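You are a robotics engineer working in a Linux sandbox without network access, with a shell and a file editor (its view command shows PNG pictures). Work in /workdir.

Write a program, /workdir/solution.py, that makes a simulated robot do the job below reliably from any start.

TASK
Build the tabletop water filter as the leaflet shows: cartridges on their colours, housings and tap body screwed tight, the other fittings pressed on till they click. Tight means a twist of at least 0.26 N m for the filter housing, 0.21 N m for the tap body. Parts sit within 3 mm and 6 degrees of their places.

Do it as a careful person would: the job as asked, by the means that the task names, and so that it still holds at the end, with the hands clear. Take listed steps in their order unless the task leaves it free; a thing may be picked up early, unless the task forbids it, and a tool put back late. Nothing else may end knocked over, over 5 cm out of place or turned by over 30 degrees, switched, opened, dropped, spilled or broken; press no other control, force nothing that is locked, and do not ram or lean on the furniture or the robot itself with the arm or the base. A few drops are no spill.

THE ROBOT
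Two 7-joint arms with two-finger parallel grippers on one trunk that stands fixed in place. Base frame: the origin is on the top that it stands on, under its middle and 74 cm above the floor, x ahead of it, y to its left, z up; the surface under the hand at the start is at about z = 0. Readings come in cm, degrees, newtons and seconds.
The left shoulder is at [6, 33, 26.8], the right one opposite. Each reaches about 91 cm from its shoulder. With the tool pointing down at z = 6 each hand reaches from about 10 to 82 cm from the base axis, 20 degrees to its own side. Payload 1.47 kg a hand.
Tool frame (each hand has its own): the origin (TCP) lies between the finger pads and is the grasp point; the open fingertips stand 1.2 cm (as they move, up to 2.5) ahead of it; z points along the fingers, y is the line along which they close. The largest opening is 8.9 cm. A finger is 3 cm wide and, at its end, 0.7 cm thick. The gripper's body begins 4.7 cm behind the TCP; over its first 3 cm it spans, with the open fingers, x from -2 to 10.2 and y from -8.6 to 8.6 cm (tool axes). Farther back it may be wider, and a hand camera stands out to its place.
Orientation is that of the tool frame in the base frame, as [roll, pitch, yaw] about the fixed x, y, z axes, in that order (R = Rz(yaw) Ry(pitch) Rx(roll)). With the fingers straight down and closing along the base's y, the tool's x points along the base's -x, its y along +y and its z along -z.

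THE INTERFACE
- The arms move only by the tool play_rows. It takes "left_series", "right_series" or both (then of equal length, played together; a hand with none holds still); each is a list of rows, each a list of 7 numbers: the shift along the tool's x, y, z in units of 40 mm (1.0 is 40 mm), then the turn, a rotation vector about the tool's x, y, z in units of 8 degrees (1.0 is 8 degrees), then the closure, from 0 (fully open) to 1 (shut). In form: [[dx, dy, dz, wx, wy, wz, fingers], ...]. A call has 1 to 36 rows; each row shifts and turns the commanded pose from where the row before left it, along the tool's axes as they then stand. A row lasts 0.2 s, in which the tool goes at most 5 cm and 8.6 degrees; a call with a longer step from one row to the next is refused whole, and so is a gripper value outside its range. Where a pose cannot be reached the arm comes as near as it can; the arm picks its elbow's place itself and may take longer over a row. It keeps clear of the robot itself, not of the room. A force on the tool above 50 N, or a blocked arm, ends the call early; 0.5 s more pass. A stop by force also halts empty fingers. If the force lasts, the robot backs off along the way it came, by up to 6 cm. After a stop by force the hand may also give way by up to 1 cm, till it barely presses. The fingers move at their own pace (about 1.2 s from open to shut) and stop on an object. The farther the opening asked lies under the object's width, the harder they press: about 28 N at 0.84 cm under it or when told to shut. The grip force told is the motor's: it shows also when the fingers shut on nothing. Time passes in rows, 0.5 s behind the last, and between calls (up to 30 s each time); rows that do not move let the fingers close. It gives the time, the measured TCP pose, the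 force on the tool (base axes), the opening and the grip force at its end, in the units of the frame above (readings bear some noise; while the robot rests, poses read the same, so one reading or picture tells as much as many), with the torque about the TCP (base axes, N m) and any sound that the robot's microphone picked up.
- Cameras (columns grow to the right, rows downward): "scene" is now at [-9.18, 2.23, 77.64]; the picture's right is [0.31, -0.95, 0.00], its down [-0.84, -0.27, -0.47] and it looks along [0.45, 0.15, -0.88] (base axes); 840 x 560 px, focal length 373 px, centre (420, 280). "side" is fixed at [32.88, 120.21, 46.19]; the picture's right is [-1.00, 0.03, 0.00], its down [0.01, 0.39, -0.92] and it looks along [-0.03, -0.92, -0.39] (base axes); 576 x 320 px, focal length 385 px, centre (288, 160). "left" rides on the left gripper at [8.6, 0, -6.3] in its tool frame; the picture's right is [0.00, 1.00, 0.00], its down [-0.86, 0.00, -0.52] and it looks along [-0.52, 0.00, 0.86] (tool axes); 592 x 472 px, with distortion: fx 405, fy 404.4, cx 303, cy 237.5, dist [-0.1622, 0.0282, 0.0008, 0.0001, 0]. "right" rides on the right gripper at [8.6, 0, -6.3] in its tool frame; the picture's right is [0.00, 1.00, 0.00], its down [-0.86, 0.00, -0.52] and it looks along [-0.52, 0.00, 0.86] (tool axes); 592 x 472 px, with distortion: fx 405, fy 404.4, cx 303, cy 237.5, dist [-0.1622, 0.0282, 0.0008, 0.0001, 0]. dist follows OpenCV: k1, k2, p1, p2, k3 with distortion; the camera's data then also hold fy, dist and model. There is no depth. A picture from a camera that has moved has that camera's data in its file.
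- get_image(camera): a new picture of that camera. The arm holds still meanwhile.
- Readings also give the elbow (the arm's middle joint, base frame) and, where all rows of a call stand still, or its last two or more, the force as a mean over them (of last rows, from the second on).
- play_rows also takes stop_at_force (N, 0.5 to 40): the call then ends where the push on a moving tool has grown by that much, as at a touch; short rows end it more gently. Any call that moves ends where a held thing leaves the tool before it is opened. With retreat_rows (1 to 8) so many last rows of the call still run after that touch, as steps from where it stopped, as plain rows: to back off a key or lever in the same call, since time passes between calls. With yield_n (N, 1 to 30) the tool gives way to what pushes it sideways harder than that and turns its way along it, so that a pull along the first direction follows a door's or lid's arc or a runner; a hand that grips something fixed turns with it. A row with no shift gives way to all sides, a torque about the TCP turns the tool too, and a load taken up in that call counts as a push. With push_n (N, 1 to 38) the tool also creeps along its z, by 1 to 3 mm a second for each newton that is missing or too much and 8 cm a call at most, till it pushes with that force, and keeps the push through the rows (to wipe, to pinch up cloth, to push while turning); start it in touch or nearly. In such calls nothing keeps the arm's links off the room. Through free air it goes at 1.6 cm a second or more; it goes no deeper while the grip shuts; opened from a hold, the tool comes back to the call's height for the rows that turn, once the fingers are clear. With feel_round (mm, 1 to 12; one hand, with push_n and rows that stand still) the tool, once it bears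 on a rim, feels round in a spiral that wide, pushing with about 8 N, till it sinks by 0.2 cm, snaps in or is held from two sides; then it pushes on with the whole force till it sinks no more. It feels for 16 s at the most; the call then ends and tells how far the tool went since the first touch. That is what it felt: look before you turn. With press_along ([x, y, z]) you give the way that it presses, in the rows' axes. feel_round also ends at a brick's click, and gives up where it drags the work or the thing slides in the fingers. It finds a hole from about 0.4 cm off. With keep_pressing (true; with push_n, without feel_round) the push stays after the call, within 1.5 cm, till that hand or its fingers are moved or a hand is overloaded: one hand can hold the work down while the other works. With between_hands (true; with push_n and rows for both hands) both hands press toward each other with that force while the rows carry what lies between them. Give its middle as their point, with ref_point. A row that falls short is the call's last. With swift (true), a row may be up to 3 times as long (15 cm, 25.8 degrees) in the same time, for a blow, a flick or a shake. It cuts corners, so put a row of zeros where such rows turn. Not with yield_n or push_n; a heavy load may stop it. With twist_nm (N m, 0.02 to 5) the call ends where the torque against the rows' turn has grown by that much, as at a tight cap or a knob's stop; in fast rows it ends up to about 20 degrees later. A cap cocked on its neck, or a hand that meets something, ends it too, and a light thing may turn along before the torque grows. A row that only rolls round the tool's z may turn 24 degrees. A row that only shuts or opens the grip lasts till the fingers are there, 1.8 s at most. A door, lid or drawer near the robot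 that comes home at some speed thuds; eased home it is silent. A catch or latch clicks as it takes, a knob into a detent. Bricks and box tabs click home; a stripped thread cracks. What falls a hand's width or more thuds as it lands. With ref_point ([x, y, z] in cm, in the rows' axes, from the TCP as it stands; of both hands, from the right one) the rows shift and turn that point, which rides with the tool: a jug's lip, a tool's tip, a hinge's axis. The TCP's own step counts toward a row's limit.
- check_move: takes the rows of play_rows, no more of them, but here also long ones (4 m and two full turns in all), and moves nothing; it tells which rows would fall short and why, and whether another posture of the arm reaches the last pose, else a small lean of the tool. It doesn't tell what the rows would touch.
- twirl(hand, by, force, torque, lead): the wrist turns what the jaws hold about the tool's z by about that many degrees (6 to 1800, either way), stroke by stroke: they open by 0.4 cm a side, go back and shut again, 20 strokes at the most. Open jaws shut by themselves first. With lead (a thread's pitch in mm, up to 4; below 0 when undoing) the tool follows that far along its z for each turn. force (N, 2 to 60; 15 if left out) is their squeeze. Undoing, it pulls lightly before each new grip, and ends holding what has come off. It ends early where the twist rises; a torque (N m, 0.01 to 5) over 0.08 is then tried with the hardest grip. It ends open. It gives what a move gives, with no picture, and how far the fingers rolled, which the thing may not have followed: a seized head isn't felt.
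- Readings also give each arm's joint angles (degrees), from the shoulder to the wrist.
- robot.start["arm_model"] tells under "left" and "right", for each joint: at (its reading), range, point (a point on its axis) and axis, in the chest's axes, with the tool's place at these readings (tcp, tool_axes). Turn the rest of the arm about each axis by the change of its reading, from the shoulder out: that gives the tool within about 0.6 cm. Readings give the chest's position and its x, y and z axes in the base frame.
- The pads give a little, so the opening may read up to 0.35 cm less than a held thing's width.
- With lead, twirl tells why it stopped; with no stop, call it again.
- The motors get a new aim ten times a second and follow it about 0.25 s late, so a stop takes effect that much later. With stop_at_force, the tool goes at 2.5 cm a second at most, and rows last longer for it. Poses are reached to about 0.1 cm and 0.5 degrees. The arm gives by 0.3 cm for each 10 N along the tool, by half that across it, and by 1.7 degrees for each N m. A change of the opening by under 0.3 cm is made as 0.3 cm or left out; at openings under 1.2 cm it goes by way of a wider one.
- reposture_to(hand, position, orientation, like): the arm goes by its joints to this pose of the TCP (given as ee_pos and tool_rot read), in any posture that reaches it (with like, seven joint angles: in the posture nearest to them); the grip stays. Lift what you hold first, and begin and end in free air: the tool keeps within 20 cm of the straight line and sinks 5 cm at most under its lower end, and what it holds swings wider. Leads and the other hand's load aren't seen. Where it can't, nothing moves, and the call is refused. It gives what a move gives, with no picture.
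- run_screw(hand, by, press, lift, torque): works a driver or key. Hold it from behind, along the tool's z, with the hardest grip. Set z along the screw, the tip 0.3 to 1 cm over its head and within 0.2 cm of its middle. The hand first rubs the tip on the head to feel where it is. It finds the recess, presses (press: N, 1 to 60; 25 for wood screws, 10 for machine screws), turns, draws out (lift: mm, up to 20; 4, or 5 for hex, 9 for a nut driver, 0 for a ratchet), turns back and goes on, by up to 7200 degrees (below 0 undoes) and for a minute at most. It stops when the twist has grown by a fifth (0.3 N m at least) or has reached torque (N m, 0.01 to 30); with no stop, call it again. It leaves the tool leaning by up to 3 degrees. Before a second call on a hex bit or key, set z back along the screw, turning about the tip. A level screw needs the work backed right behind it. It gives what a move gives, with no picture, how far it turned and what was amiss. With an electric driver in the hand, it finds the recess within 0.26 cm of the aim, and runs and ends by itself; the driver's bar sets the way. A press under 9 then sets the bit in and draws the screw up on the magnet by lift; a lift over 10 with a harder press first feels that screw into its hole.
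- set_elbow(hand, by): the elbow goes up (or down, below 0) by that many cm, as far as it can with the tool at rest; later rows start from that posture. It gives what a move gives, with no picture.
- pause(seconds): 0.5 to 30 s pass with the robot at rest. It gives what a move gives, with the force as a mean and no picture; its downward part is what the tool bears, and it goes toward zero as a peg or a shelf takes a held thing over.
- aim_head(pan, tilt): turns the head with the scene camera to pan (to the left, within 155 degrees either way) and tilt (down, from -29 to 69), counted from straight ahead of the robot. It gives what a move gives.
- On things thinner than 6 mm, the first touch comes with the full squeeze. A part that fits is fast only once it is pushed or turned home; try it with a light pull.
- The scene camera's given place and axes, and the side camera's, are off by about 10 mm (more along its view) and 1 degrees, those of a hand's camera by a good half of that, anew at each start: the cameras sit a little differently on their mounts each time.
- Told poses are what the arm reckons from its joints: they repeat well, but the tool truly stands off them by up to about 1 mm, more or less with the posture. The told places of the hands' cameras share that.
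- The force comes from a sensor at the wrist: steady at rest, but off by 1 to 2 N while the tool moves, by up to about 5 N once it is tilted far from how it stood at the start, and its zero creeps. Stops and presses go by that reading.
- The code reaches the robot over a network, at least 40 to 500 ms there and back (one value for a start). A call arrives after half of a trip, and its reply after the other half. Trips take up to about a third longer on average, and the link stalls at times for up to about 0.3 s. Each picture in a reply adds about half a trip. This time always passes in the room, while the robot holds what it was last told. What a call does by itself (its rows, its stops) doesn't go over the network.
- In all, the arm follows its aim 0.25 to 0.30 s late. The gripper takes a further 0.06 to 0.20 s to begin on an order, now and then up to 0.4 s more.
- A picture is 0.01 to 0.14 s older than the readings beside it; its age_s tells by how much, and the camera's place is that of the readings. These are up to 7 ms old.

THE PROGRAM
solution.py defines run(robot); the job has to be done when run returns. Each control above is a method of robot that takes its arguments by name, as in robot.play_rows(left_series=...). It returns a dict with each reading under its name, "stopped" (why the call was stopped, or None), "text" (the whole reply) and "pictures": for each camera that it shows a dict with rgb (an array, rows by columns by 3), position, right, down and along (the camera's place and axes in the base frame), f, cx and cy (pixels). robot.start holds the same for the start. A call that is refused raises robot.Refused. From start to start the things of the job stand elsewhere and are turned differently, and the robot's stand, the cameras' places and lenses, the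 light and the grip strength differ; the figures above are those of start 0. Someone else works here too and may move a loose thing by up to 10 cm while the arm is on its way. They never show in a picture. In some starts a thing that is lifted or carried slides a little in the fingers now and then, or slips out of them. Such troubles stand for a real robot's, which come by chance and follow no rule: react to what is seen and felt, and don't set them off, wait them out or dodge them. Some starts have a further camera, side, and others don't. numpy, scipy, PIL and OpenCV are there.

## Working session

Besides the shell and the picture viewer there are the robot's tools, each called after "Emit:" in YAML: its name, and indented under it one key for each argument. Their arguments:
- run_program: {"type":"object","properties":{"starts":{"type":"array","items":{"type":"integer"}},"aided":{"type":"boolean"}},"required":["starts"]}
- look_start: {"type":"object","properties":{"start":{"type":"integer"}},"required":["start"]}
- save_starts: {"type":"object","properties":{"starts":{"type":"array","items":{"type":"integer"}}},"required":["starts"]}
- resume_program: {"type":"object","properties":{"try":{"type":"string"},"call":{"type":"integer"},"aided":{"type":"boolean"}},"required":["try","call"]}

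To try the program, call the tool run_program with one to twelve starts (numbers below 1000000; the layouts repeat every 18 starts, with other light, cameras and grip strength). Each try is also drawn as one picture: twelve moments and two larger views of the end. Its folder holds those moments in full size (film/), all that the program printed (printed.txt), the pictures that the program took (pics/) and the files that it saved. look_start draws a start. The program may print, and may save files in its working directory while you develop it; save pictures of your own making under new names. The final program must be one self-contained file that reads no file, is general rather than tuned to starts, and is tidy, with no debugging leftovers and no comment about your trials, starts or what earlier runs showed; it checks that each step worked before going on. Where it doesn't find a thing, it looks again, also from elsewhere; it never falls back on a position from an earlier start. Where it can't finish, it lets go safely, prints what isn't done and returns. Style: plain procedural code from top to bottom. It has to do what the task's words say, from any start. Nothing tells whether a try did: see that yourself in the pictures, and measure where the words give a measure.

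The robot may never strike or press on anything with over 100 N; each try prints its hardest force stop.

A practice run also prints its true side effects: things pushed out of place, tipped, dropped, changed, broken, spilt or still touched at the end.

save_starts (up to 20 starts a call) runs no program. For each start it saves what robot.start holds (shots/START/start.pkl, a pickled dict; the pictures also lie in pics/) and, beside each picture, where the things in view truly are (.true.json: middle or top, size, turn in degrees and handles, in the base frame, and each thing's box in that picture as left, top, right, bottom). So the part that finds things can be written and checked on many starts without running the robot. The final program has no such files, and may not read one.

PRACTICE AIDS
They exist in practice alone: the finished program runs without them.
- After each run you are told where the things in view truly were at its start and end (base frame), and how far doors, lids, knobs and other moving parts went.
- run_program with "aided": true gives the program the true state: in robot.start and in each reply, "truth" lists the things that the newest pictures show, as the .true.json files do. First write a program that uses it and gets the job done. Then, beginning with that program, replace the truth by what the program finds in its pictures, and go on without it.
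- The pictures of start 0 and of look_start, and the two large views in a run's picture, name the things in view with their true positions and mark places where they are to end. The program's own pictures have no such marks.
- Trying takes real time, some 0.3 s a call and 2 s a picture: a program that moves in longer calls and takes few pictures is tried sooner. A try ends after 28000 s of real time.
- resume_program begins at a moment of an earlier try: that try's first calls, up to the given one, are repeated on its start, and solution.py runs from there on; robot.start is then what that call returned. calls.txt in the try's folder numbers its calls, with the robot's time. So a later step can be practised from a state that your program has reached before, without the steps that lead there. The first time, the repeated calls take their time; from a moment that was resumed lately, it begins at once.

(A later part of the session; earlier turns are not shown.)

```bash
cd /workdir; sed -n 1931,2370p solution.py
```

```text
    """Fits the base anew, and moves the way's goal and all that is mounted with it; returns whether it has shifted."""
    base, form, axes = S["base"]["pose"], SHAPES["base"], shift(*way["goal"][:3, 3])
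    sights = [(view, open_part(view, hiders(view, "base", base, S["things"])))]
    pose, quality, _ = refine(sights, form, base, axes, [0.3, 0.3, 0.1, 0.05, 0.05, 1], (10, 5, 3, 2))
    shown = pick(sights[0][1], project(view, before(view, base), outline(view, form, before(view, base))[0])).sum()
    for doubt, offsets in ((0.4, [(0, 0)]), (0.25, product((-8, -4, 0, 4, 8), repeat=2))):
        if quality < doubt and shown > 40:
            wide = max((refine(sights, form, shift(x, y, 0) @ base, axes, [2, 2, 0.1, 0.05, 0.05, 6], (50, 30, 16, 8, 4, 2))
                        for x, y in offsets), key=lambda fit: fit[1])
            pose, quality = wide[:2] if wide[1] > max(1.3 * quality, 0.38) else (pose, quality)
    change, goal = pose @ inverse(base), way["goal"]
    way["goal"], S["base"]["pose"] = change @ goal, pose
    for thing in S["things"]:
        if thing.get("mounted"):
            thing["pose"] = change @ thing["pose"]
    return np.linalg.norm((way["goal"] - goal)[:3, 3]) > 0.6


# ---------------------------------------------------------------- putting it down

PRESSED = ("mineral cartridge", "flow knob", "gauge", "orange elbow", "red elbow", "spout")
FLIMSY = ("ring", "tap washer", "drip well", "drip grid")  # a push would tip these in the fingers
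TRIALS = ((0, 0), (-0.17, 0), (0.17, 0), (-0.08, 0.15), (0.08, -0.15), (0.08, 0.15), (-0.08, -0.15), (-0.34, 0), (0.34, 0))


def aim_of(kind, way):
    """The tool's pose for letting the thing go."""
    way["grasp"] = inverse(S[way["hand"]]["held"])
    return release_pose(kind, way["goal"], way) @ way["grasp"]


def bring(thing, way, height):
    """Carries the thing to that height over its goal, and there sees where exactly both are."""
    hand, kind = way["hand"], thing["kind"]
    for _ in range(3):
        travel(hand, raised(aim_of(kind, way), height))
        if not sight(thing, way):
            return
        if crowding(raised(aim_of(kind, way), 0.5), way["width"], 0.3, S["room"], EMPTY["near"]) is None:
            raise Trouble("the %s has slid in the fingers" % kind)


def sight(thing, way):
    """Takes a picture of the held thing over its goal; returns whether either has shifted."""
    hand = way["hand"]
    if opening(hand) < way["width"] / 8:
        raise Lost("it has slipped out of the fingers")
    view = look(hand)
    slid = find_in_hand(view, thing["kind"], way)
    thing["pose"] = tool(hand) @ S[hand]["held"]
    if way["final"] and find_base(view, way):
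        S["room"] = map_room(others_than(thing))
        return True
    return slid


def let_go(thing, way):
    hand = way["hand"]
    thing["pose"] = at_rest(thing["kind"], tool(hand) @ S[hand]["held"])
    S[hand]["load"] = None
    if not S[hand]["grip"]:
        set_grip(hand, max(opening(hand), way["width"]) + 0.6)
    if thing["kind"] == "spout" and upright(thing["pose"]):  # a finger may stand under its arch
        play(hand, line(tool(hand), tool(hand) @ shift(0, 0, -4), 1), stop_at_force=8)
    rise(hand, 7)


def comes_free(thing, way):
    """Lifts the held thing with a light pull; returns whether it came. One that sits fast is left where it is."""
    hand = way["hand"]
    if not play(hand, line(tool(hand), raised(tool(hand), 1.2), 0.15), stop_at_force=10):
        return True
    let_go(thing, way)
    if thing["kind"] not in PRESSED:
        raise Halt("the %s is stuck" % thing["kind"])
    thing["mounted"] = True
    return False


def set_down(thing, way, leeway=0.5):
    """Leaves the thing at a free spot. If it touches early, the spot is not free or it has slid down in the fingers."""
    hand, kind = way["hand"], thing["kind"]
    bring(thing, way, 2.5)
    short = lower(hand, raised(aim_of(kind, way), -0.7), 4, 1.3) - 0.7
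    if short > leeway:
        raise Trouble("the spot for the %s is not free" % kind)
    hold(hand, kind, inverse(tool(hand)) @ raised(tool(hand), -short) @ S[hand]["held"])
    let_go(thing, way)


def clicked():
    return "snap" in S["heard"] or "click" in S["heard"]


def push(hand, forces, floor=-np.inf):
    """Pushes straight down with one force after the other, till a click or the floor is reached; then lets up."""
    start, sent = tool(hand), np.zeros(3)
    for newtons in forces:
        lacking = felt(hand)[:3] - newtons * UP
        if clicked() or tool(hand)[2, 3] < floor:
            break
        if lacking[2] < -1.5:
            step = give(hand, lacking)
            play(hand, [shift(*step) @ tool(hand)] * 2)
            sent += step
    play(hand, [shift(*((tool(hand) - start)[:3, 3] - sent)) @ tool(hand)])


def gives_way(hand):
    """Pushes harder and harder; returns whether the held fitting clicks, or at least sinks."""
    height = tool(hand)[2, 3]
    push(hand, (11, 17, 17, 22, 22, 26, 26, 30), height - 2)
    return clicked() or tool(hand)[2, 3] < height - 0.3


def insert(thing, way):
    """Brings the thing onto its seat, and pushes a fitting on; where it catches, tries round about."""
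    hand, kind = way["hand"], thing["kind"]
    entry, beyond = ENTRY[kind], 0 if kind in DROPPED else 0.7 if kind in PRESSED else 0.3
    limit = entry + 0.35 if kind in SCREWED else np.clip(entry - 0.5, 0.3, 0.75)
    bring(thing, way, hover_height(kind, way))
    tare(hand)
    if kind == "housing" and (lower(hand, raised(aim_of(kind, way), entry + 2), 5, 0) > 0.5 or sight(thing, way)):
        raise Trouble("the housing does not go over its cartridge")
    aim = aim_of(kind, way)
    for offset in TRIALS:
        offset = turn(UP, bearing(aim[:3, 0]))[:3, :3] @ (*offset, -beyond)
        short = lower(hand, shift(*offset) @ aim, 3.5, entry + beyond + 0.3) - beyond
        if short > entry + 0.9:
            break
        for forces in ((6,), (11,) * 4) if kind not in FLIMSY else ((2.5,),):
            if short > limit and not clicked():
                push(hand, forces, aim[2, 3] + limit - 0.1)
                short = lower(hand, raised(tool(hand), aim[2, 3] - beyond - tool(hand)[2, 3]), 3.5, 3) - beyond
        if kind not in PRESSED and short < limit:
            return
        if kind in PRESSED and (clicked() or short < 0.95 and gives_way(hand) or short < 0.3 and kind != "spout"):
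            return
        rise(hand, entry + 0.4 - short)
    raise Trouble("the %s does not go onto its seat" % kind)


def free_turn(hand, pose, width, sense):
    """How far the upright tool can turn from the pose, to the left (1) or to the right (-1), up to 280 degrees."""
    angles, others = joints(hand), rest_of_robot(hand)
    angles[6] += roll_sense(hand) * turn_vector(inverse(tool(hand)) @ pose)[2]
    for angle in range(10, 281, 10):
        angles[6] -= roll_sense(hand) * sense * 10
        if (abs(angles[6]) > ROLL_LIMIT - 8 or not is_clear(hand, angles, hand_points(width), others, S["room"])
                or crowding(pose @ turn(UP, -sense * angle), width, 0.45, S["room"], EMPTY["near"]) is None):
            return angle - 10
    return 280


def roll_rows(degrees, pace, width):
    """Rows that roll the tool about its own axis."""
    count = int(abs(degrees) / pace) + 1
    return rows_through(np.eye(4), [turn(UP, degrees * (k + 1) / count) for k in range(count)], width)


def tighten(hand, twist):
    """Turns on in small steps; returns whether the thing then bears the twist with some to spare."""
    start = tool(hand)
    while felt(hand)[5] < 1.4 * twist and turn_vector(inverse(start) @ tool(hand))[2] < 15:
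        step = np.clip(5 * (1.7 * twist - felt(hand)[5]), 0.8, 2)
        check_free(hand, play(hand, [tool(hand) @ turn(UP, step)] * 2))
    return felt(hand)[5] > 1.1 * twist


def stroke(hand, kind, width, height, axis, pace):
    """Turns the held thing as far as there is room, pressing lightly; returns the angle, and whether the twist rose."""
    start, guard = tool(hand), {"push_n": 5, "twist_nm": 1.3 * SCREWED[kind]}
    span = max(free_turn(hand, pointing_down((*start[:2, 3], height), bearing(start[:3, 0])), width, -1), 20)
    if axis is None:
        stopped = command("play_rows", **{hand + "_series": roll_rows(span, pace, 0)}, **guard)["stopped"]
    else:
        stopped = play(hand, [about(axis, -angle) @ start for angle in np.linspace(0, span, int(span / 8.4) + 2)[1:]], **guard)
    return (bearing(start[:3, 0]) - bearing(tool(hand)[:3, 0]) + 20) % 360 - 20, stopped or felt(hand)[5] > SCREWED[kind]


def grip_anew(hand, width, height, axis):
    """Opens, rolls back and grips again: upright on the axis if that is given, or else giving way to a side force."""
    aside = give(hand, felt(hand)[:3] * (0.5, 0.5, 0))
    set_grip(hand, width + 0.9)
    pose = shift(*aside[:2], height - tool(hand)[2, 3]) @ tool(hand)
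    pose = pose if axis is None else pointing_down((*axis[:2], height), bearing(pose[:3, 0]))
    rows = rows_through(tool(hand), line(tool(hand), pose), width + 0.9)
    rows += roll_rows(-free_turn(hand, pose, width, 1), 23.9, width + 0.9) + roll_rows(0, 1, width + 0.9)
    S[hand]["grip"] = 0
    command("play_rows", **{hand + "_series": rows + roll_rows(0, 1, 0)})


def screw(thing, way):
    """Screws the thing on, stroke by stroke, watching that it sinks; once it is tight, opens and rolls back."""
    hand, kind, width = way["hand"], thing["kind"], way["width"]
    axis, height = (tool(hand) @ S[hand]["held"])[:3, 3], way["goal"][2, 3] + way["tips"] + fingertip(width) + 0.1
    turned, sunk, first_roll = 0, 0, joints(hand)[6]
    while turned < min(400 + 4000 * sunk, 2200):
        start = tool(hand)
        angle, stiff = stroke(hand, kind, width, height, axis, 23.9 if turned < 470 else 8.4)
        turned, sunk = turned + max(angle, 20), sunk + start[2, 3] - tool(hand)[2, 3]
        if stiff and tighten(hand, SCREWED[kind]):
            if sunk < 0.3:
                raise Trouble("the %s has jammed on its thread" % kind)
            set_grip(hand, width + 0.9)
            rows = roll_rows((first_roll - joints(hand)[6]) * roll_sense(hand), 23.9, width + 0.9)
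            return check_free(hand, command("play_rows", **{hand + "_series": rows})["stopped"])
        grip_anew(hand, width, height, axis)
        axis = None
    raise Trouble("the %s does not come tight" % kind)


def touch(kind, way):
    """Sets the shut fingertips on a thing; returns the hand."""
    if not way:
        raise Trouble("no fingertip gets at the %s" % kind)
    hand, aim = way["hand"], way["aim"]
    S["busy"], S[hand]["grip"] = hand, 0
    make_room(hand)
    travel(hand, raised(aim, 2.5, way["slant"]))
    set_grip(hand, 0)
    tare(hand)
    lower(hand, raised(aim, -0.4), 4, 1.8, way["slant"])
    return hand


def press_home(thing, way):
    """Presses on the top of a fitting with the fingertips, harder than a grip can."""
    top = way["goal"][:3, 3] + SHAPES[thing["kind"]]["points"][:, 2].max() * UP
    hand = way["hand"] = touch(thing["kind"], way_to_touch(thing["kind"], [top], S["room"]))
    push(hand, (12, 22, 30, 36), top[2] - 1.5)
    rise(hand, 7)


def wipe_down(thing, way):
    """Wipes outward the side on which a ring has caught on its socket, so that it drops."""
    high_side = heading(bearing(-thing["pose"][:3, 2]))
    spot = way["goal"][:3, 3] + 2.5 * high_side + 1.5 * UP
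    hand = way["hand"] = touch("ring", way_to_touch("ring", [spot], S["room"]))
    play(hand, [raised(tool(hand), -0.4)] * 2)
    play(hand, [shift(*(0.45 * high_side)) @ tool(hand)] * 3)
    rise(hand, 7)


def drag(thing):
    """Drags a thing that no hand can take toward more room, with the fingertips on its top."""
    kind, way = thing["kind"], way_to_drag(thing)
    hand = touch(kind, way)
    if felt(hand)[2] < 1 and not S["reading"]["stopped"]:
        lower(hand, raised(tool(hand), -0.4), 3)
    pressing = raised(tool(hand), -0.25)
    play(hand, [pressing] + line(pressing, shift(*way["step"]) @ pressing, 0.4), stop_at_force=12)
    rise(hand, 7)
    raise Lost("it has been dragged")


def seen_on_seat(views, kind, goal, others):
    """The pose in which pictures show a thing that was left on its seat: home, too high, or caught on one side."""
    form, height = SHAPES.get("seated " + kind, SHAPES[kind]), ENTRY[kind] or 1.25
    socket = [(SHAPES["socket"], goal)] if kind == "ring" else []
    sights = [(view, open_part(view, hiders(view, kind, goal, others) + socket)) for view in views]
    guesses = [goal, raised(goal, 0.6)] + [
        goal @ shift(*(0.15 * heading(side) + height / 2 * UP)) @ turn(heading(side - 90), 10.5 * height)
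        for side in range(0, 360, 45) if kind in FLIMSY]
    fits = [refine(sights, form, guess, guess, [0.15, 0.15, 0.3, 2, 2, 8], (10, 6, 4, 2, 2)) for guess in guesses]
    return max(fits, key=lambda fit: fit[1] * (1.1 if fit is fits[0] else 1))[:2]


def in_place(thing, way):
    """Whether pictures show the thing in its place; keeps where it is seen."""
    kind, views = thing["kind"], [look(way["hand"])]
    thing["pose"] = way["goal"]
    find_base(views[0], way)
    if kind in FLIMSY + ("spout",):  # from one side alone, a tilt may pass for a shift
        S["room"] = map_room(S["things"])
        views += look_aside(way["hand"], way["goal"][:3, 3])
    thing["pose"], quality = seen_on_seat(views, kind, way["goal"], others_than(thing))
    off = inverse(way["goal"]) @ thing["pose"]
    if kind == "spout" and quality < FAIR:
        raise Lost("it is not on the tap")
    return (quality > 0.2 and np.linalg.norm(off[:2, 3]) < 0.35 and off[2, 3] < max(0.35, 0.7 * ENTRY[kind])
            and np.linalg.norm(turn_vector(off)[:2]) < 4.5)


def fit(thing, way):
    """Puts the held thing in its place, and makes sure that it is there."""
    hand, kind, S["heard"] = way["hand"], thing["kind"], ""
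    insert(thing, way)
    if kind in PRESSED and not clicked():
        gives_way(hand)
    if kind in SCREWED:
        screw(thing, way)
    let_go(thing, way)
    if kind in PRESSED and kind != "spout" and not clicked():
        press_home(thing, way)
    seated = in_place(thing, way)
    for _ in range(4):
        if kind == "ring" and not seated:
            wipe_down(thing, way)
            seated = in_place(thing, way)
    if not (clicked() if kind in PRESSED else seated or kind in SCREWED):
        raise Trouble("the %s does not sit right" % kind)
    thing.update(pose=way["goal"], mounted=True)


# ---------------------------------------------------------------- the job

def on_deck(at, height=0.0):
    return shift(*at, DECK + height)


STEPS = ([("ring", on_deck(at)) for at in SOCKETS.values()]
         + [(colour + " cartridge", on_deck(at)) for colour, at in SOCKETS.items()]
         + [("housing", on_deck(at, 0.45)) for at in SOCKETS.values()]
         + [("tap washer", on_deck(STUD)), ("drip well", on_deck(WELL_FRAME)), ("mineral cartridge", on_deck(STUBS["pink"])),
            ("drip grid", on_deck(WELL_FRAME, 0.35)), ("tap body", on_deck(STUD, 0.6)),
            ("flow knob", on_deck(STUBS["blue"])), ("orange elbow", on_deck(STUBS["orange"])),
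            ("red elbow", on_deck(STUBS["red"])), ("gauge", on_deck(STUBS["grey"])), ("spout", on_deck(STUD, 5.6))])


def loose(kind):
    return [thing for thing in S["things"] if thing["kind"] == kind and not thing.get("mounted")]


def neighbours(things):
    """The other loose things that lie close to one of these, the nearest first."""
    apart = [(np.linalg.norm((middle(SHAPES[thing["kind"]], thing["pose"]) - middle(SHAPES[other["kind"]], other["pose"]))[:2]),
              other) for thing in things for kind in COUNTS for other in loose(kind) if other is not thing]
    return [other for distance, other in sorted(apart, key=lambda pair: pair[0]) if distance < 12]


def choose(kind, goal, banned):
    """A loose thing of the kind and its next move, if need be after a new search; or a neighbour's; or no move."""
    for anew in (False, True):
        if anew:
            doubtful = loose(kind)
            S["things"] = [thing for thing in S["things"] if not any(thing is other for other in doubtful)]
            seek(kind, middle(SHAPES[kind], doubtful[0]["pose"]) if doubtful else None)
        astray = [thing for thing in loose(kind) if np.linalg.norm((thing["pose"] - goal)[:2, 3]) < 4]
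        candidates = astray or sorted(loose(kind), key=lambda thing: not upright(thing["pose"]))
        for bans, thing in product((banned, [])[:1 + bool(banned)], candidates):
            way = plan(thing, goal, bans)
            if way:
                return thing, way
    for thing in neighbours(loose(kind)):
        way = plan(thing, S["base"]["pose"] @ dict(STEPS)[thing["kind"]], banned, (1, 2))
        if way:
            return thing, way
    if not loose(kind):
        raise Trouble("no %s was found" % kind)
    return loose(kind)[0], None


def free_hand(thing, way):
    """Leaves the hand empty and clear, with what it held standing at a free spot."""
    hand, kind = way["hand"], thing["kind"]
    if S[hand]["load"] is None:
        if opening(hand) < way["width"] + 0.4:
            set_grip(hand, way["width"] + 2 * way["gap"])
        return rise(hand, np.clip(lacking_height(tool(hand), tool_points(hand), map_room(S["things"]), 0), 0, 12))
    if not comes_free(thing, way):
        return
    rise(hand, 10 if kind == "housing" and way["final"] else 3)
    way["grasp"], rest = inverse(S[hand]["held"]), way["goal"]
    rest = shift(*-middle(SHAPES[kind], rest)[:2], -lowest(kind, rest)) @ rest
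    for S["margin"] in MARGINS[:2]:
        for aside in list(islice(ways_aside(kind, rest, way, hand, tool(hand)[:3, 3] * (1, 1, 0), S["room"]), 0, 20, 2)):
            with suppress(Trouble):
                return set_down(thing, aside, 2.3)
    raise Trouble("there is no free spot for it")


def move(thing, way, banned):
    """Makes one move of a thing. If that fails, the hand is freed and the hold is not tried again."""
    places = [(way["hand"], thing["pose"] @ way["grasp"])]
    try:
        take(thing, way)
        places.append((way["hand"], way["goal"] @ way["grasp"]))
        if DECK in supports(thing["kind"], thing["pose"][:3, 3]) and not comes_free(thing, way):
            return
        if way["final"]:
            fit(thing, way)
        else:
            set_down(thing, way)
    except Trouble as trouble:
        print("Trying anew, because %s." % trouble)
        banned += places
        free_hand(thing, way)


def mount(kind, place):
    """Puts a thing of the kind in its place on the base, by way of free spots where it has to be gripped anew."""
    banned, S["searches"] = [], 0
    for _ in range(12):
        thing, way = choose(kind, S["base"]["pose"] @ place, banned)
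        S["room"] = map_room(S["things"])
        try:
            if way:
                move(thing, way, banned)
            else:
                drag(thing)
        except Moved:
            continue
        except Lost as trouble:
            print("Looking for the %s, because %s." % (thing["kind"], trouble))
            hand = S["busy"]
            last = thing["pose"] if S[hand]["load"] is None else tool(hand) @ S[hand]["held"]
            S["things"], S[hand]["load"] = others_than(thing), None
            seek(thing["kind"], middle(SHAPES[thing["kind"]], last))
        if thing.get("mounted"):
            return
    raise Trouble("it did not go on in many tries")


def withdraw():
    """Sets down whatever is still held, and takes both arms out of the way."""
    for hand in sorted(HANDS, key=lambda hand: hand != S["busy"]):
        with suppress(Trouble, Lost, Halt):
            if S[hand]["load"] is not None:
                lower(hand, raised(tool(hand), -tool(hand)[2, 3]), 4, 0)
                S[hand]["load"] = None
                set_grip(hand, opening(hand) + 0.8)
                rise(hand, 10)
            S["room"] = map_room(S["things"])
            park(hand)


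def run(robot):
    S.clear()
    S.update(robot=robot, reading=robot.start, views=[], fine={}, things=[], heard="", busy=None, bumps=0)
    learn_arms(robot.start)
    steps = list(STEPS)
    try:
        survey()
        while steps:
            mount(*steps[0])
            steps.pop(0)
    except (Trouble, Lost, Halt) as trouble:
        print("Stopped, because %s. Not done: %s." % (trouble, ", ".join(kind for kind, _ in steps)))
    withdraw()
```

```bash
cd /workdir; cat cl.sh; for s in 198 211 203; do echo == $s; grep -n -E "Trying|Looking|Stopped" runs/022_start$s/printed.txt | cut -c1-200; done
```

```text
cl () 
{ 
    sed -E 's/ \| (left|right) joints allow[^/]*//; s/the force on the tool changed by as much as was asked.*/FORCE/; s/ (left|right) joints allow[^/]*//' $1 | cut -c1-${2:-200}
}
show () 
{ 
    grep -E '^[0-9]' runs/${R:-019}_start$1/notes.txt | awk -v a=$2 -v b=$3 '$1>=a && $1<=b' | sed -E 's/(left|right) joints allow[^]]*\]//' | cut -c1-${4:-170}
}
== 198
1:Looking for the black cartridge, because it is not where it was.
2:Looking for the housing, because it is not where it was.
3:Looking for the mineral cartridge, because it is not where it was.
4:Trying anew, because there is no free way for the right hand.
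5:Looking for the mineral cartridge, because it is not where it was.
== 211
1:Looking for the mineral cartridge, because it is not where it was.
2:Looking for the mineral cartridge, because it is not where it was.
3:Looking for the mineral cartridge, because it is not where it was.
4:Trying anew, because the flow knob has slid in the fingers.
== 203
1:Trying anew, because there is no free way for the left hand.
```

```bash
cd /workdir; awk 'length>120 {print FILENAME": "FNR": "length}' src/*.py | wc -l; awk 'length>125 {print FILENAME": "FNR": "$0}' src/*.py | grep -v "note(" ; python3 -m pyflakes solution.py 2>&1 | head; python3 - <<'E'
import ast,re
s=open('/workdir/solution.py').read()
t=ast.parse(s)
names=[n.name for n in t.body if isinstance(n,(ast.FunctionDef,ast.ClassDef))]
for n in t.body:
    if isinstance(n,ast.Assign):
        for tg in n.targets:
            names+= [x.id for x in ast.walk(tg) if isinstance(x,ast.Name)]
for n in names:
    if len(re.findall(r'\b'+n+r'\b',s))<2: print('unused',n)
E
```

```text
53
src/30_move.py: 128:             for angles in np.linspace(first, last, int(np.abs((last - first) * (1, 1, 1, 1, 1, 1, 0.4)).max() / step) + 2)[1:]]
src/40_shapes.py: 78: PEGS = [(4.0, 8.45), (-9.0, 8.55), (-9.0, -0.4), (-9.55, -8.4), (-4.05, -8.4)]  # on the right tray; the first bears the spout
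src/60_find.py: 104:         on, inside = ((np.round(spots - low - k * normals).astype(int) @ (1, wide))[:, None] + moves @ (1, wide) for k in (0, 2))
src/60_find.py: 193:     sights.sort(key=lambda sight: -sight[2] * pick(sight[1], project(sight[0], before(sight[0], pose), form["points"])).mean() ** 2)
src/65_room.py: 4: GROUND = np.stack([*np.meshgrid(*(MAP_CORNER[k] + CELL * (np.arange(0, MAP_SHAPE[k], 2) + 1) for k in (0, 1)), indexing="ij"),
src/70_plan.py: 26:          "drip well": 0.5, "tap washer": 1.0, "drip grid": 1.45, "tap body": 0.95, "mineral cartridge": 1.3, "flow knob": 1.3,
src/70_plan.py: 43:                 places = [(rank + max(tilt / 5, -tilt / 2.5), 0.75 * (tilt != 0), tip + 1.5 * sin) for rank, tip in enumerate(tips)]
src/70_plan.py: 81:     leans = [(tilt, 0, 1.5 * np.sign(tilt)) for tilt in FROM_ABOVE + (45, 55)] + [(0, 0, 0.8), (0, 0, -0.8), (0, 28, 0), (0, -28, 0)]
src/70_plan.py: 83:              "grasp": pointing_down((0, 0, 0), yaw, tilt) @ turn((1, 0, 0), roll) @ shift(along, -0.7 * np.sign(roll), -fingertip(0))}
src/70_plan.py: 190:         if all(reaches(way["hand"], release @ turn(UP, part) @ way["grasp"], way["width"], room) for part in {-stroke, stroke}):
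src/70_plan.py: 201:             ends += islice((way for way in islice(ways, 4) if brings(kind, park_pose(hand), S[hand]["parked"], way, room)), 1)
src/70_plan.py: 247:     shifts = [step for angle in range(0, 360, 10) for step in takewhile(is_free, np.outer(np.arange(0.5, 6.1, 0.5), heading(angle)))]
src/70_plan.py: 304:                 for way in islice(ways_to_take(kind, pose, ends if upright(pose) or kind == "spout" else [], room, banned), 8))
src/70_plan.py: 356:                    key=lambda step: next(ways_to_take(kind, shift(*step) @ pose, holds, room, []), {"cost": 99})["cost"] // 12)
src/75_survey.py: 143:         shown[[hand == places[best][0] and np.linalg.norm((pose - places[best][1]) @ MOUNT[:, 3]) < 6 for hand, pose in places]] = 0
src/80_handle.py: 55:     blocked = all(crowding(raised(pose @ grasp, ease), way["width"], way["gap"] - ease, S["room"], own_map(kind, pose)) is None
src/80_handle.py: 91:     slid = [refine(sights, form, shift(*down * far) @ pads @ turn((0, 1, 0), angle) @ inverse(pads) @ pose, pads, loose, (12, 5))
src/80_handle.py: 286:         stopped = play(hand, [about(axis, -angle) @ start for angle in np.linspace(0, span, int(span / 8.4) + 2)[1:]], **guard)
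src/90_job.py: 23:     apart = [(np.linalg.norm((middle(SHAPES[thing["kind"]], thing["pose"]) - middle(SHAPES[other["kind"]], other["pose"]))[:2]),
python3.13: No module named pyflakes
```

```bash
cd /workdir; . ./cl.sh; grep -n -i "mineral" runs/022_start211/notes.txt | cut -c1-220 | head -40; echo; grep -n -i "mineral" runs/022_start198/notes.txt | cut -c1-220 | head -30; cat t24.py | head -30
```

```text
151:291 647 PLAN mineral cartridge left False 45.0 45.0 3.20 0.80 [30.7 4.26 1.61]
152:295 655 see mineral cartridge 0.05 [0 -0.14 8.84 -178.9 0 -0.01] 1
154:299 662 finds mineral cartridge [[0.81 [19.7 6.36 1.65] 0]]
155:299 662 PLAN mineral cartridge left False 20.0 70.0 3.20 0.80 [23.8 5.81 1.61]
156:303 672 see mineral cartridge 0.70 [-0.04 0 -0.01 -0.12 -0.22 0] 1
157:304 676 down mineral cartridge 0.10 [-0.01 -0.04 -0.11 0.20 0.18 -0.01] None
158:305 678 grip mineral cartridge 3.11 28.2
159:310 688 held mineral cartridge 0.39 [-0.03 0.01 -0.01 -0.01 -0.11 -0.21] | 0.54 [0.42 0 0.53 0.05 21.0 0.05]
160:312 690 held mineral cartridge 0.74 [0 0 0 0 0.03 0.02] | 0.74 [0.01 0 0.07 -0.01 1.30 0.05]
161:313 692 set mineral cartridge 0.39
162:315 695 PLAN mineral cartridge left True 0 0.03 3.20 0.80 [31.7 9.26 0.01]
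163:317 701 see mineral cartridge 0.02 [0.37 0.04 0 0 0.01 0.23] 1
165:321 708 finds mineral cartridge [[0.74 [19.4 8.85 1.64] 0]]
166:321 708 PLAN mineral cartridge right False 20.0 70.0 3.20 0.80 [19.8 4.67 1.61]
167:329 728 see mineral cartridge 0.75 [-0.07 -0.03 -0.11 -0.26 -0.13 0] 1
168:330 732 down mineral cartridge -0.08 [0.08 0.02 0.06 -0.22 -0.03 -0.06] None
169:331 733 grip mineral cartridge 3.19 28.0
170:336 741 held mineral cartridge 0.44 [0 -0.01 0 0 0.12 0.20] | 0.56 [0.33 0.01 0.44 0.07 15.8 -0.47]
171:338 743 held mineral cartridge 0.56 [0.01 0 -0.02 0.01 0.19 -0.09] | 0.62 [0.15 0 -0.04 0.03 3.11 -0.15]
172:339 746 set mineral cartridge 0.33
173:341 748 PLAN mineral cartridge left True 0 0.03 3.20 0.80 [24.3 12.2 0.01]
174:349 764 see mineral cartridge 0.10 [-0.35 0.06 0 -0.10 0.01 1.85] 1
176:353 770 finds mineral cartridge [[0.64 [25.1 10.6 4.21] 1.00] [0.38 [25.1 10.6 4.59] -1.00]]
177:353 770 PLAN mineral cartridge left True 0 0.03 3.20 0.80 [25.1 10.6 0.01]
178:355 776 see mineral cartridge 0.56 [0.01 0.03 0.04 -0.09 -0.01 -1.28] 1
179:356 780 down mineral cartridge -0.01 [0.03 0.01 0.01 0.05 0.23 -0.08] None
180:357 781 grip mineral cartridge 3.16 28.0
181:359 784 held mineral cartridge 0.58 [0.04 0 -0.05 -0.20 -0.59 0.10] | 0.60 [0.07 0 -0.08 -0.27 -0.85 0.11]
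183:360 787 touch mineral cartridge 1.20 [0.06 -0.01] [0 -0.20 1.50 0.06 -0.02 -0.02] 
185:363 791 felt mineral cartridge 1.21 [0.05 -0.02] 
190:369 797 felt mineral cartridge 0.64 [0.03 -0.06] 
196:377 805 after mineral cartridge 0.57 [0 -0.02 0.17 0.01 -0.30 -0.28] true None

178:334 762 PLAN mineral cartridge right False 30.0 60.0 3.20 0.80 [11.1 3.13 1.61]
179:336 768 see mineral cartridge 0.67 [-0.07 0.02 -0.01 0.01 -0.16 0] 1
180:337 772 down mineral cartridge -0.01 [0.06 -0.01 -0.02 -0.20 -0.26 0] None
181:338 773 grip mineral cartridge 3.20 27.5
182:342 781 held mineral cartridge 0.46 [0 -0.01 0.02 -0.01 -0.06 -0.25] | 0.69 [0.32 0.02 1.14 -0.06 22.3 -0.93]
183:344 783 held mineral cartridge 0.70 [0.02 0.01 -0.02 -0.03 0.15 -0.30] | 0.71 [0.08 0.05 0.02 -0.22 2.26 -1.17]
184:345 787 set mineral cartridge -0.24
185:347 789 PLAN mineral cartridge right True 0 0.08 3.20 0.80 [21.3 15.2 0.01]
186:349 793 see mineral cartridge 0.08 [0.41 -0.85 0 -0.01 -0.03 1.70] 1
188:354 804 finds mineral cartridge [[0.78 [21.0 17.5 1.67] 0]]
189:354 804 PLAN mineral cartridge right False 22.3 70.0 3.20 0.80 [22.6 13.6 1.61]
190:364 830 see mineral cartridge 0.74 [-0.04 -0.01 0.02 0 -0.21 0] 1
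191:365 834 down mineral cartridge -0.02 [0.04 -0.03 0.01 0.08 -0.28 -0.25] None
192:366 836 grip mineral cartridge 3.15 27.7
193:369 847 held mineral cartridge 0.35 [-0.02 0 0.03 0 0.21 -0.15] | 0.46 [0.16 0 0.57 0.07 16.3 -0.67]
201:385 885 held mineral cartridge 0.53 [0.01 0 0.01 0 0.09 -0.06] | 0.57 [0.15 -0.01 0.36 0 9.36 -0.16]
202:386 889 set mineral cartridge 0.27
203:388 891 PLAN mineral cartridge right True 15.0 15.0 3.20 0.80 [18.3 22.7 0.01]
204:398 916 see mineral cartridge 0.05 [0.23 -0.69 0 0.08 -0.01 -1.79] 1
206:402 924 finds mineral cartridge [[0.62 [18.3 20.8 4.23] 1.00] [0.37 [18.3 20.8 4.60] -1.00]]
207:402 924 PLAN mineral cartridge right True 0 0.08 3.20 0.80 [18.3 20.8 0.01]
208:404 929 see mineral cartridge 0.72 [-0.01 0.02 0.04 -0.04 -0.03 0.91] 1
209:405 932 down mineral cartridge -0.02 [-0.01 -0.07 0.02 -0.06 0.01 0.16] None
210:406 934 grip mineral cartridge 3.20 28.0
211:408 937 held mineral cartridge 0.65 [0.05 -0.01 -0.03 -0.04 -0.37 -0.08] | 0.65 [0.08 -0.01 -0.05 -0.05 -0.55 -0.50]
213:409 940 touch mineral cartridge 1.20 [0.05 0.03] [-0.10 1.00 1.10 -0.01 -0.02 0] 
215:412 944 felt mineral cartridge 1.18 [0.02 0] 
220:418 952 felt mineral cartridge 0.67 [0.03 0.01] 
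226:426 962 after mineral cartridge 0.71 [0.05 0.05 0.17 0.40 -0.39 1.82] true None
from dv import *
import sys
run,st,a,b=map(int,sys.argv[1:5]); L=lg.load(run,st)
for i in range(a,b+1):
    n,kw,r,cpu=L[i]
    if isinstance(r,str): print(i,n,'REFUSED',r[:200]); continue
    h=kw.get('hand') or kw.get('camera') or ('left' if 'left_series' in kw else 'right')
    if n=='get_image': print(i,n,h); continue
    rows=kw.get(h+'_series',[])
    print(i,n,h,'%.1f'%r['t'],len(rows),'rows',{k:v for k,v in kw.items() if not k.endswith('series') and k not in('hand','position','orientation','like')},r[h+'_ee_pos'],r[h+'_tool_rot'],'F',r[h+'_contact_force'],'op',r[h+'_opening'],r[h+'_gripper_force'],r.get('heard') or '',(r['stopped'] or '')[:70])
    if len(sys.argv)>5: print(np.array(rows)[:8])
```

```bash
cd /workdir; python3 t24.py 22 211 303 317 | cut -c1-230; echo; python3 t24.py 22 198 337 349 | cut -c1-230; ls runs/022_start211/pics | wc -l; ls runs/022_start211 | head -20; grep -h -E "^[0-9]+ [0-9]+ (set|held) " runs/022_start*/notes.txt | grep -c set
```

```text
303 get_image left
304 play_rows left 676.1 13 rows {'stop_at_force': 6} [18.51, 6.46, 3.34] [-179.8, 19.6, 172.7] F [-0.9, 0.1, 0.6] op 4.84 0.0  
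305 play_rows left 677.6 1 rows {} [18.51, 6.47, 3.34] [-179.8, 19.6, 172.7] F [-0.7, 0.2, 1.0] op 3.11 28.2  
306 play_rows left 679.1 4 rows {} [18.4, 6.48, 16.29] [179.9, 20.0, 172.6] F [-0.6, 0.2, 0.0] op 3.11 28.3  
307 reposture_to left 682.5 0 rows {} [24.09, 7.05, 17.56] [-147.1, 17.3, -51.6] F [-0.9, 0.3, 0.0] op 3.11 27.8  
308 reposture_to left 686.0 0 rows {} [31.49, 7.61, 18.35] [-179.6, -69.9, 79.4] F [-1.2, -0.1, 0.5] op 3.11 28.3  
309 play_rows left 687.5 4 rows {} [31.46, 7.56, 7.8] [179.0, -70.1, 81.2] F [-1.2, 0.0, 0.5] op 3.11 27.6  
310 get_image left
311 play_rows left 689.7 5 rows {} [31.4, 7.25, 8.35] [179.9, -49.0, 79.9] F [-1.0, 0.1, 0.4] op 3.11 28.0  
312 get_image left
313 play_rows left 692.5 12 rows {'stop_at_force': 4} [31.37, 7.21, 6.22] [180.0, -49.1, 79.9] F [-1.2, 0.1, 1.6] op 3.11 27.7  stopped in row 8 (left hand): the force on the tool changed by as much
314 play_rows left 693.8 1 rows {} [31.37, 7.22, 6.22] [180.0, -49.1, 79.9] F [-1.1, 0.1, 1.0] op 3.75 0.1  
315 play_rows left 694.9 2 rows {} [31.37, 7.25, 13.29] [179.9, -48.8, 79.9] F [-0.8, 0.1, 0.9] op 3.75 0.0  
316 play_rows left 701.4 24 rows {} [31.75, 9.3, 12.28] [-179.9, 0.0, -39.9] F [-0.7, 0.2, 0.3] op 4.84 0.0  
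317 get_image left

337 play_rows right 771.7 13 rows {'stop_at_force': 6} [16.2, 5.86, 3.31] [179.8, 30.1, 28.1] F [-0.4, 0.3, -0.8] op 4.81 0.0  
338 play_rows right 773.3 1 rows {} [16.21, 5.86, 3.33] [179.8, 30.1, 27.7] F [-0.6, 0.7, -0.5] op 3.2 27.5  
339 play_rows right 774.9 4 rows {} [16.16, 5.82, 16.2] [179.8, 30.1, 27.7] F [-0.6, 0.3, -1.4] op 3.2 28.4  
340 reposture_to right 779.2 0 rows {} [22.13, 13.85, 18.73] [-179.6, -60.0, 119.4] F [-0.1, -1.1, -0.3] op 3.2 27.6  
341 play_rows right 780.8 4 rows {} [22.05, 13.94, 8.22] [179.4, -59.9, 120.9] F [-0.1, -1.1, -0.1] op 3.2 28.1  
342 get_image right
343 play_rows right 783.2 5 rows {} [22.3, 13.34, 9.37] [-178.9, -37.9, 118.7] F [0.1, -0.9, -0.4] op 3.2 27.9  
344 get_image right
345 play_rows right 786.8 12 rows {'stop_at_force': 4} [22.38, 13.31, 6.59] [-178.9, -37.5, 118.6] F [0.3, -0.8, 0.4] op 3.2 28.2  stopped in row 12 (right hand): the force on the tool changed by as mu
346 play_rows right 788.0 1 rows {} [22.37, 13.31, 6.59] [-178.9, -37.4, 118.7] F [0.0, -0.7, 0.2] op 3.75 0.1  
347 play_rows right 789.1 2 rows {} [22.4, 13.24, 13.56] [-178.9, -37.4, 118.6] F [-0.1, -0.5, 0.3] op 3.75 0.1  
348 play_rows right 793.4 12 rows {} [21.32, 15.28, 12.42] [-179.8, 0.1, 70.0] F [0.4, 0.0, -0.2] op 4.76 0.0  
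349 get_image right
240
calls.txt
film
film.png
log.pkl
notes.txt
o
pics
printed.txt
solution.py
state0043.pkl
state0060.pkl
state0076.pkl
state0093.pkl
state0108.pkl
state0118.pkl
state0128.pkl
state0178.pkl
state0213.pkl
state0256.pkl
state0274.pkl
105
```

```bash
cd /workdir; cat dv.py | head -60; cat lg.py; cat mont.py
```

```text
# dev helpers on top of core
from core import *
import core,lg,pickle,time
from mont import mont
np.set_printoptions(precision=2,suppress=True,linewidth=170)
def setup(L):
    S.clear(); S.update(reading=L[0][2],views=[],fine={}); learn_arms(L[0][2]); V=[]
    for h,p,r,t in lg.pics(L):
        if h in HANDS: S['reading']=r; v=make_view(h,p); v['truth']=t; V.append(v)
    S['views']=V; return V
def overlay(view,things,size=480,margin=25,gamma=.8,crop=True,text=None):
    Q=[project(view,before(view,p),outline(view,f,before(view,p),500)[0]) for f,p in things]; Q=np.vstack(Q+[np.zeros((0,2))])
    if crop and len(Q): lo=np.maximum(Q.min(0)-margin,0).astype(int); hi=np.minimum(Q.max(0)+margin,(WIDTH,HEIGHT)).astype(int)
    else: lo,hi=np.array([0,0]),np.array([WIDTH,HEIGHT])
    zoom=size/max(hi-lo)
    im=cv2.resize((255*(view['image'][lo[1]:hi[1],lo[0]:hi[0],::-1]/255.)**gamma).astype(np.uint8),None,fx=zoom,fy=zoom,interpolation=cv2.INTER_CUBIC)
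    for q in Q: cv2.circle(im,tuple(np.round(((q-lo+.5)*zoom-.5)*8).astype(int)),5,(0,255,0),-1,cv2.LINE_AA,3)
    im=cv2.rotate(im,cv2.ROTATE_180)
    if text: cv2.putText(im,text,(3,14),0,.5,(0,255,255),1,cv2.LINE_AA)
    return im
def tbase(L):
    t=[t for t in L[0][2]['truth'] if t['name']=='filter base'][0]; return placed(*t['centre'][:2],0,t['yaw'])
def six(p): return np.r_[p[:3,3],turn_vector(p)]
def setup6(st):
    L=lg.load(6,st); V=setup(L); b,c=pickle.load(open('/workdir/c6.pkl','rb'))[st]
    for h in HANDS: S[h].update(c[h])
    S['things']=[{'kind':'base','pose':b}]; return L,V,b
def mapimg(H,scale=12):
    im=cv2.applyColorMap(np.clip(np.sqrt(np.maximum(H,0)/scale)*255,0,255).astype(np.uint8),cv2.COLORMAP_TURBO)
    return np.ascontiguousarray(im[160:560,200:860][::-1,::-1])
import glob
def state(run,st,k=0):
    """restores S from the k-th saved state; returns the log and all views"""
    L=lg.load(run,st); V=setup(L); S.update(pickle.load(open(sorted(glob.glob('/workdir/runs/%03d_start%d/state*.pkl'%(run,st)))[k],'rb')))
    n=[i for i,r in enumerate(L) if r[0]=='get_image' and r[1]['camera'] in HANDS]
    for v,i in zip(V,n): v['n']=i
    return L,V
import pickle,glob,numpy as np
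def load(run,st=None):
    d=glob.glob(f'/workdir/runs/{run:03d}_start{"*" if st is None else st}')[0]
    f=open(d+'/log.pkl','rb'); out=[]
    while True:
        try: out.append(pickle.load(f))
        except Exception: break
    return out
def pics(L):
    """[(hand, picture, readings before, truth)]"""
    out=[]; rd=L[0][2]
    for n,kw,r,cpu in L[1:]:
        if isinstance(r,str): continue
        if n=='get_image': out.append((kw['camera'],r['pictures'][kw['camera']],rd,r.get('truth')))
        elif 'left_ee_pos' in r: rd=r
    return out
import sys, cv2, numpy as np
def mont(files,out,cols=2,scale=1.0,labels=True):
    ims=[cv2.imread(f) if isinstance(f,str) else f for f in files]
    ims=[cv2.resize(i,None,fx=scale,fy=scale,interpolation=cv2.INTER_AREA if scale<1 else cv2.INTER_CUBIC) for i in ims]
    h=max(i.shape[0] for i in ims); w=max(i.shape[1] for i in ims)
    rows=(len(ims)+cols-1)//cols
    M=np.zeros((rows*h,cols*w,3),np.uint8)
    for k,i in enumerate(ims):
        r,c=divmod(k,cols); M[r*h:r*h+i.shape[0],c*w:c*w+i.shape[1]]=i
        if labels and isinstance(files[k],str): cv2.putText(M,files[k][-32:],(c*w+3,r*h+12),0,0.4,(0,255,255),1)
    cv2.imwrite(out,M)
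if __name__=='__main__':
    mont(sys.argv[4:],sys.argv[1],int(sys.argv[2]),float(sys.argv[3]))
```

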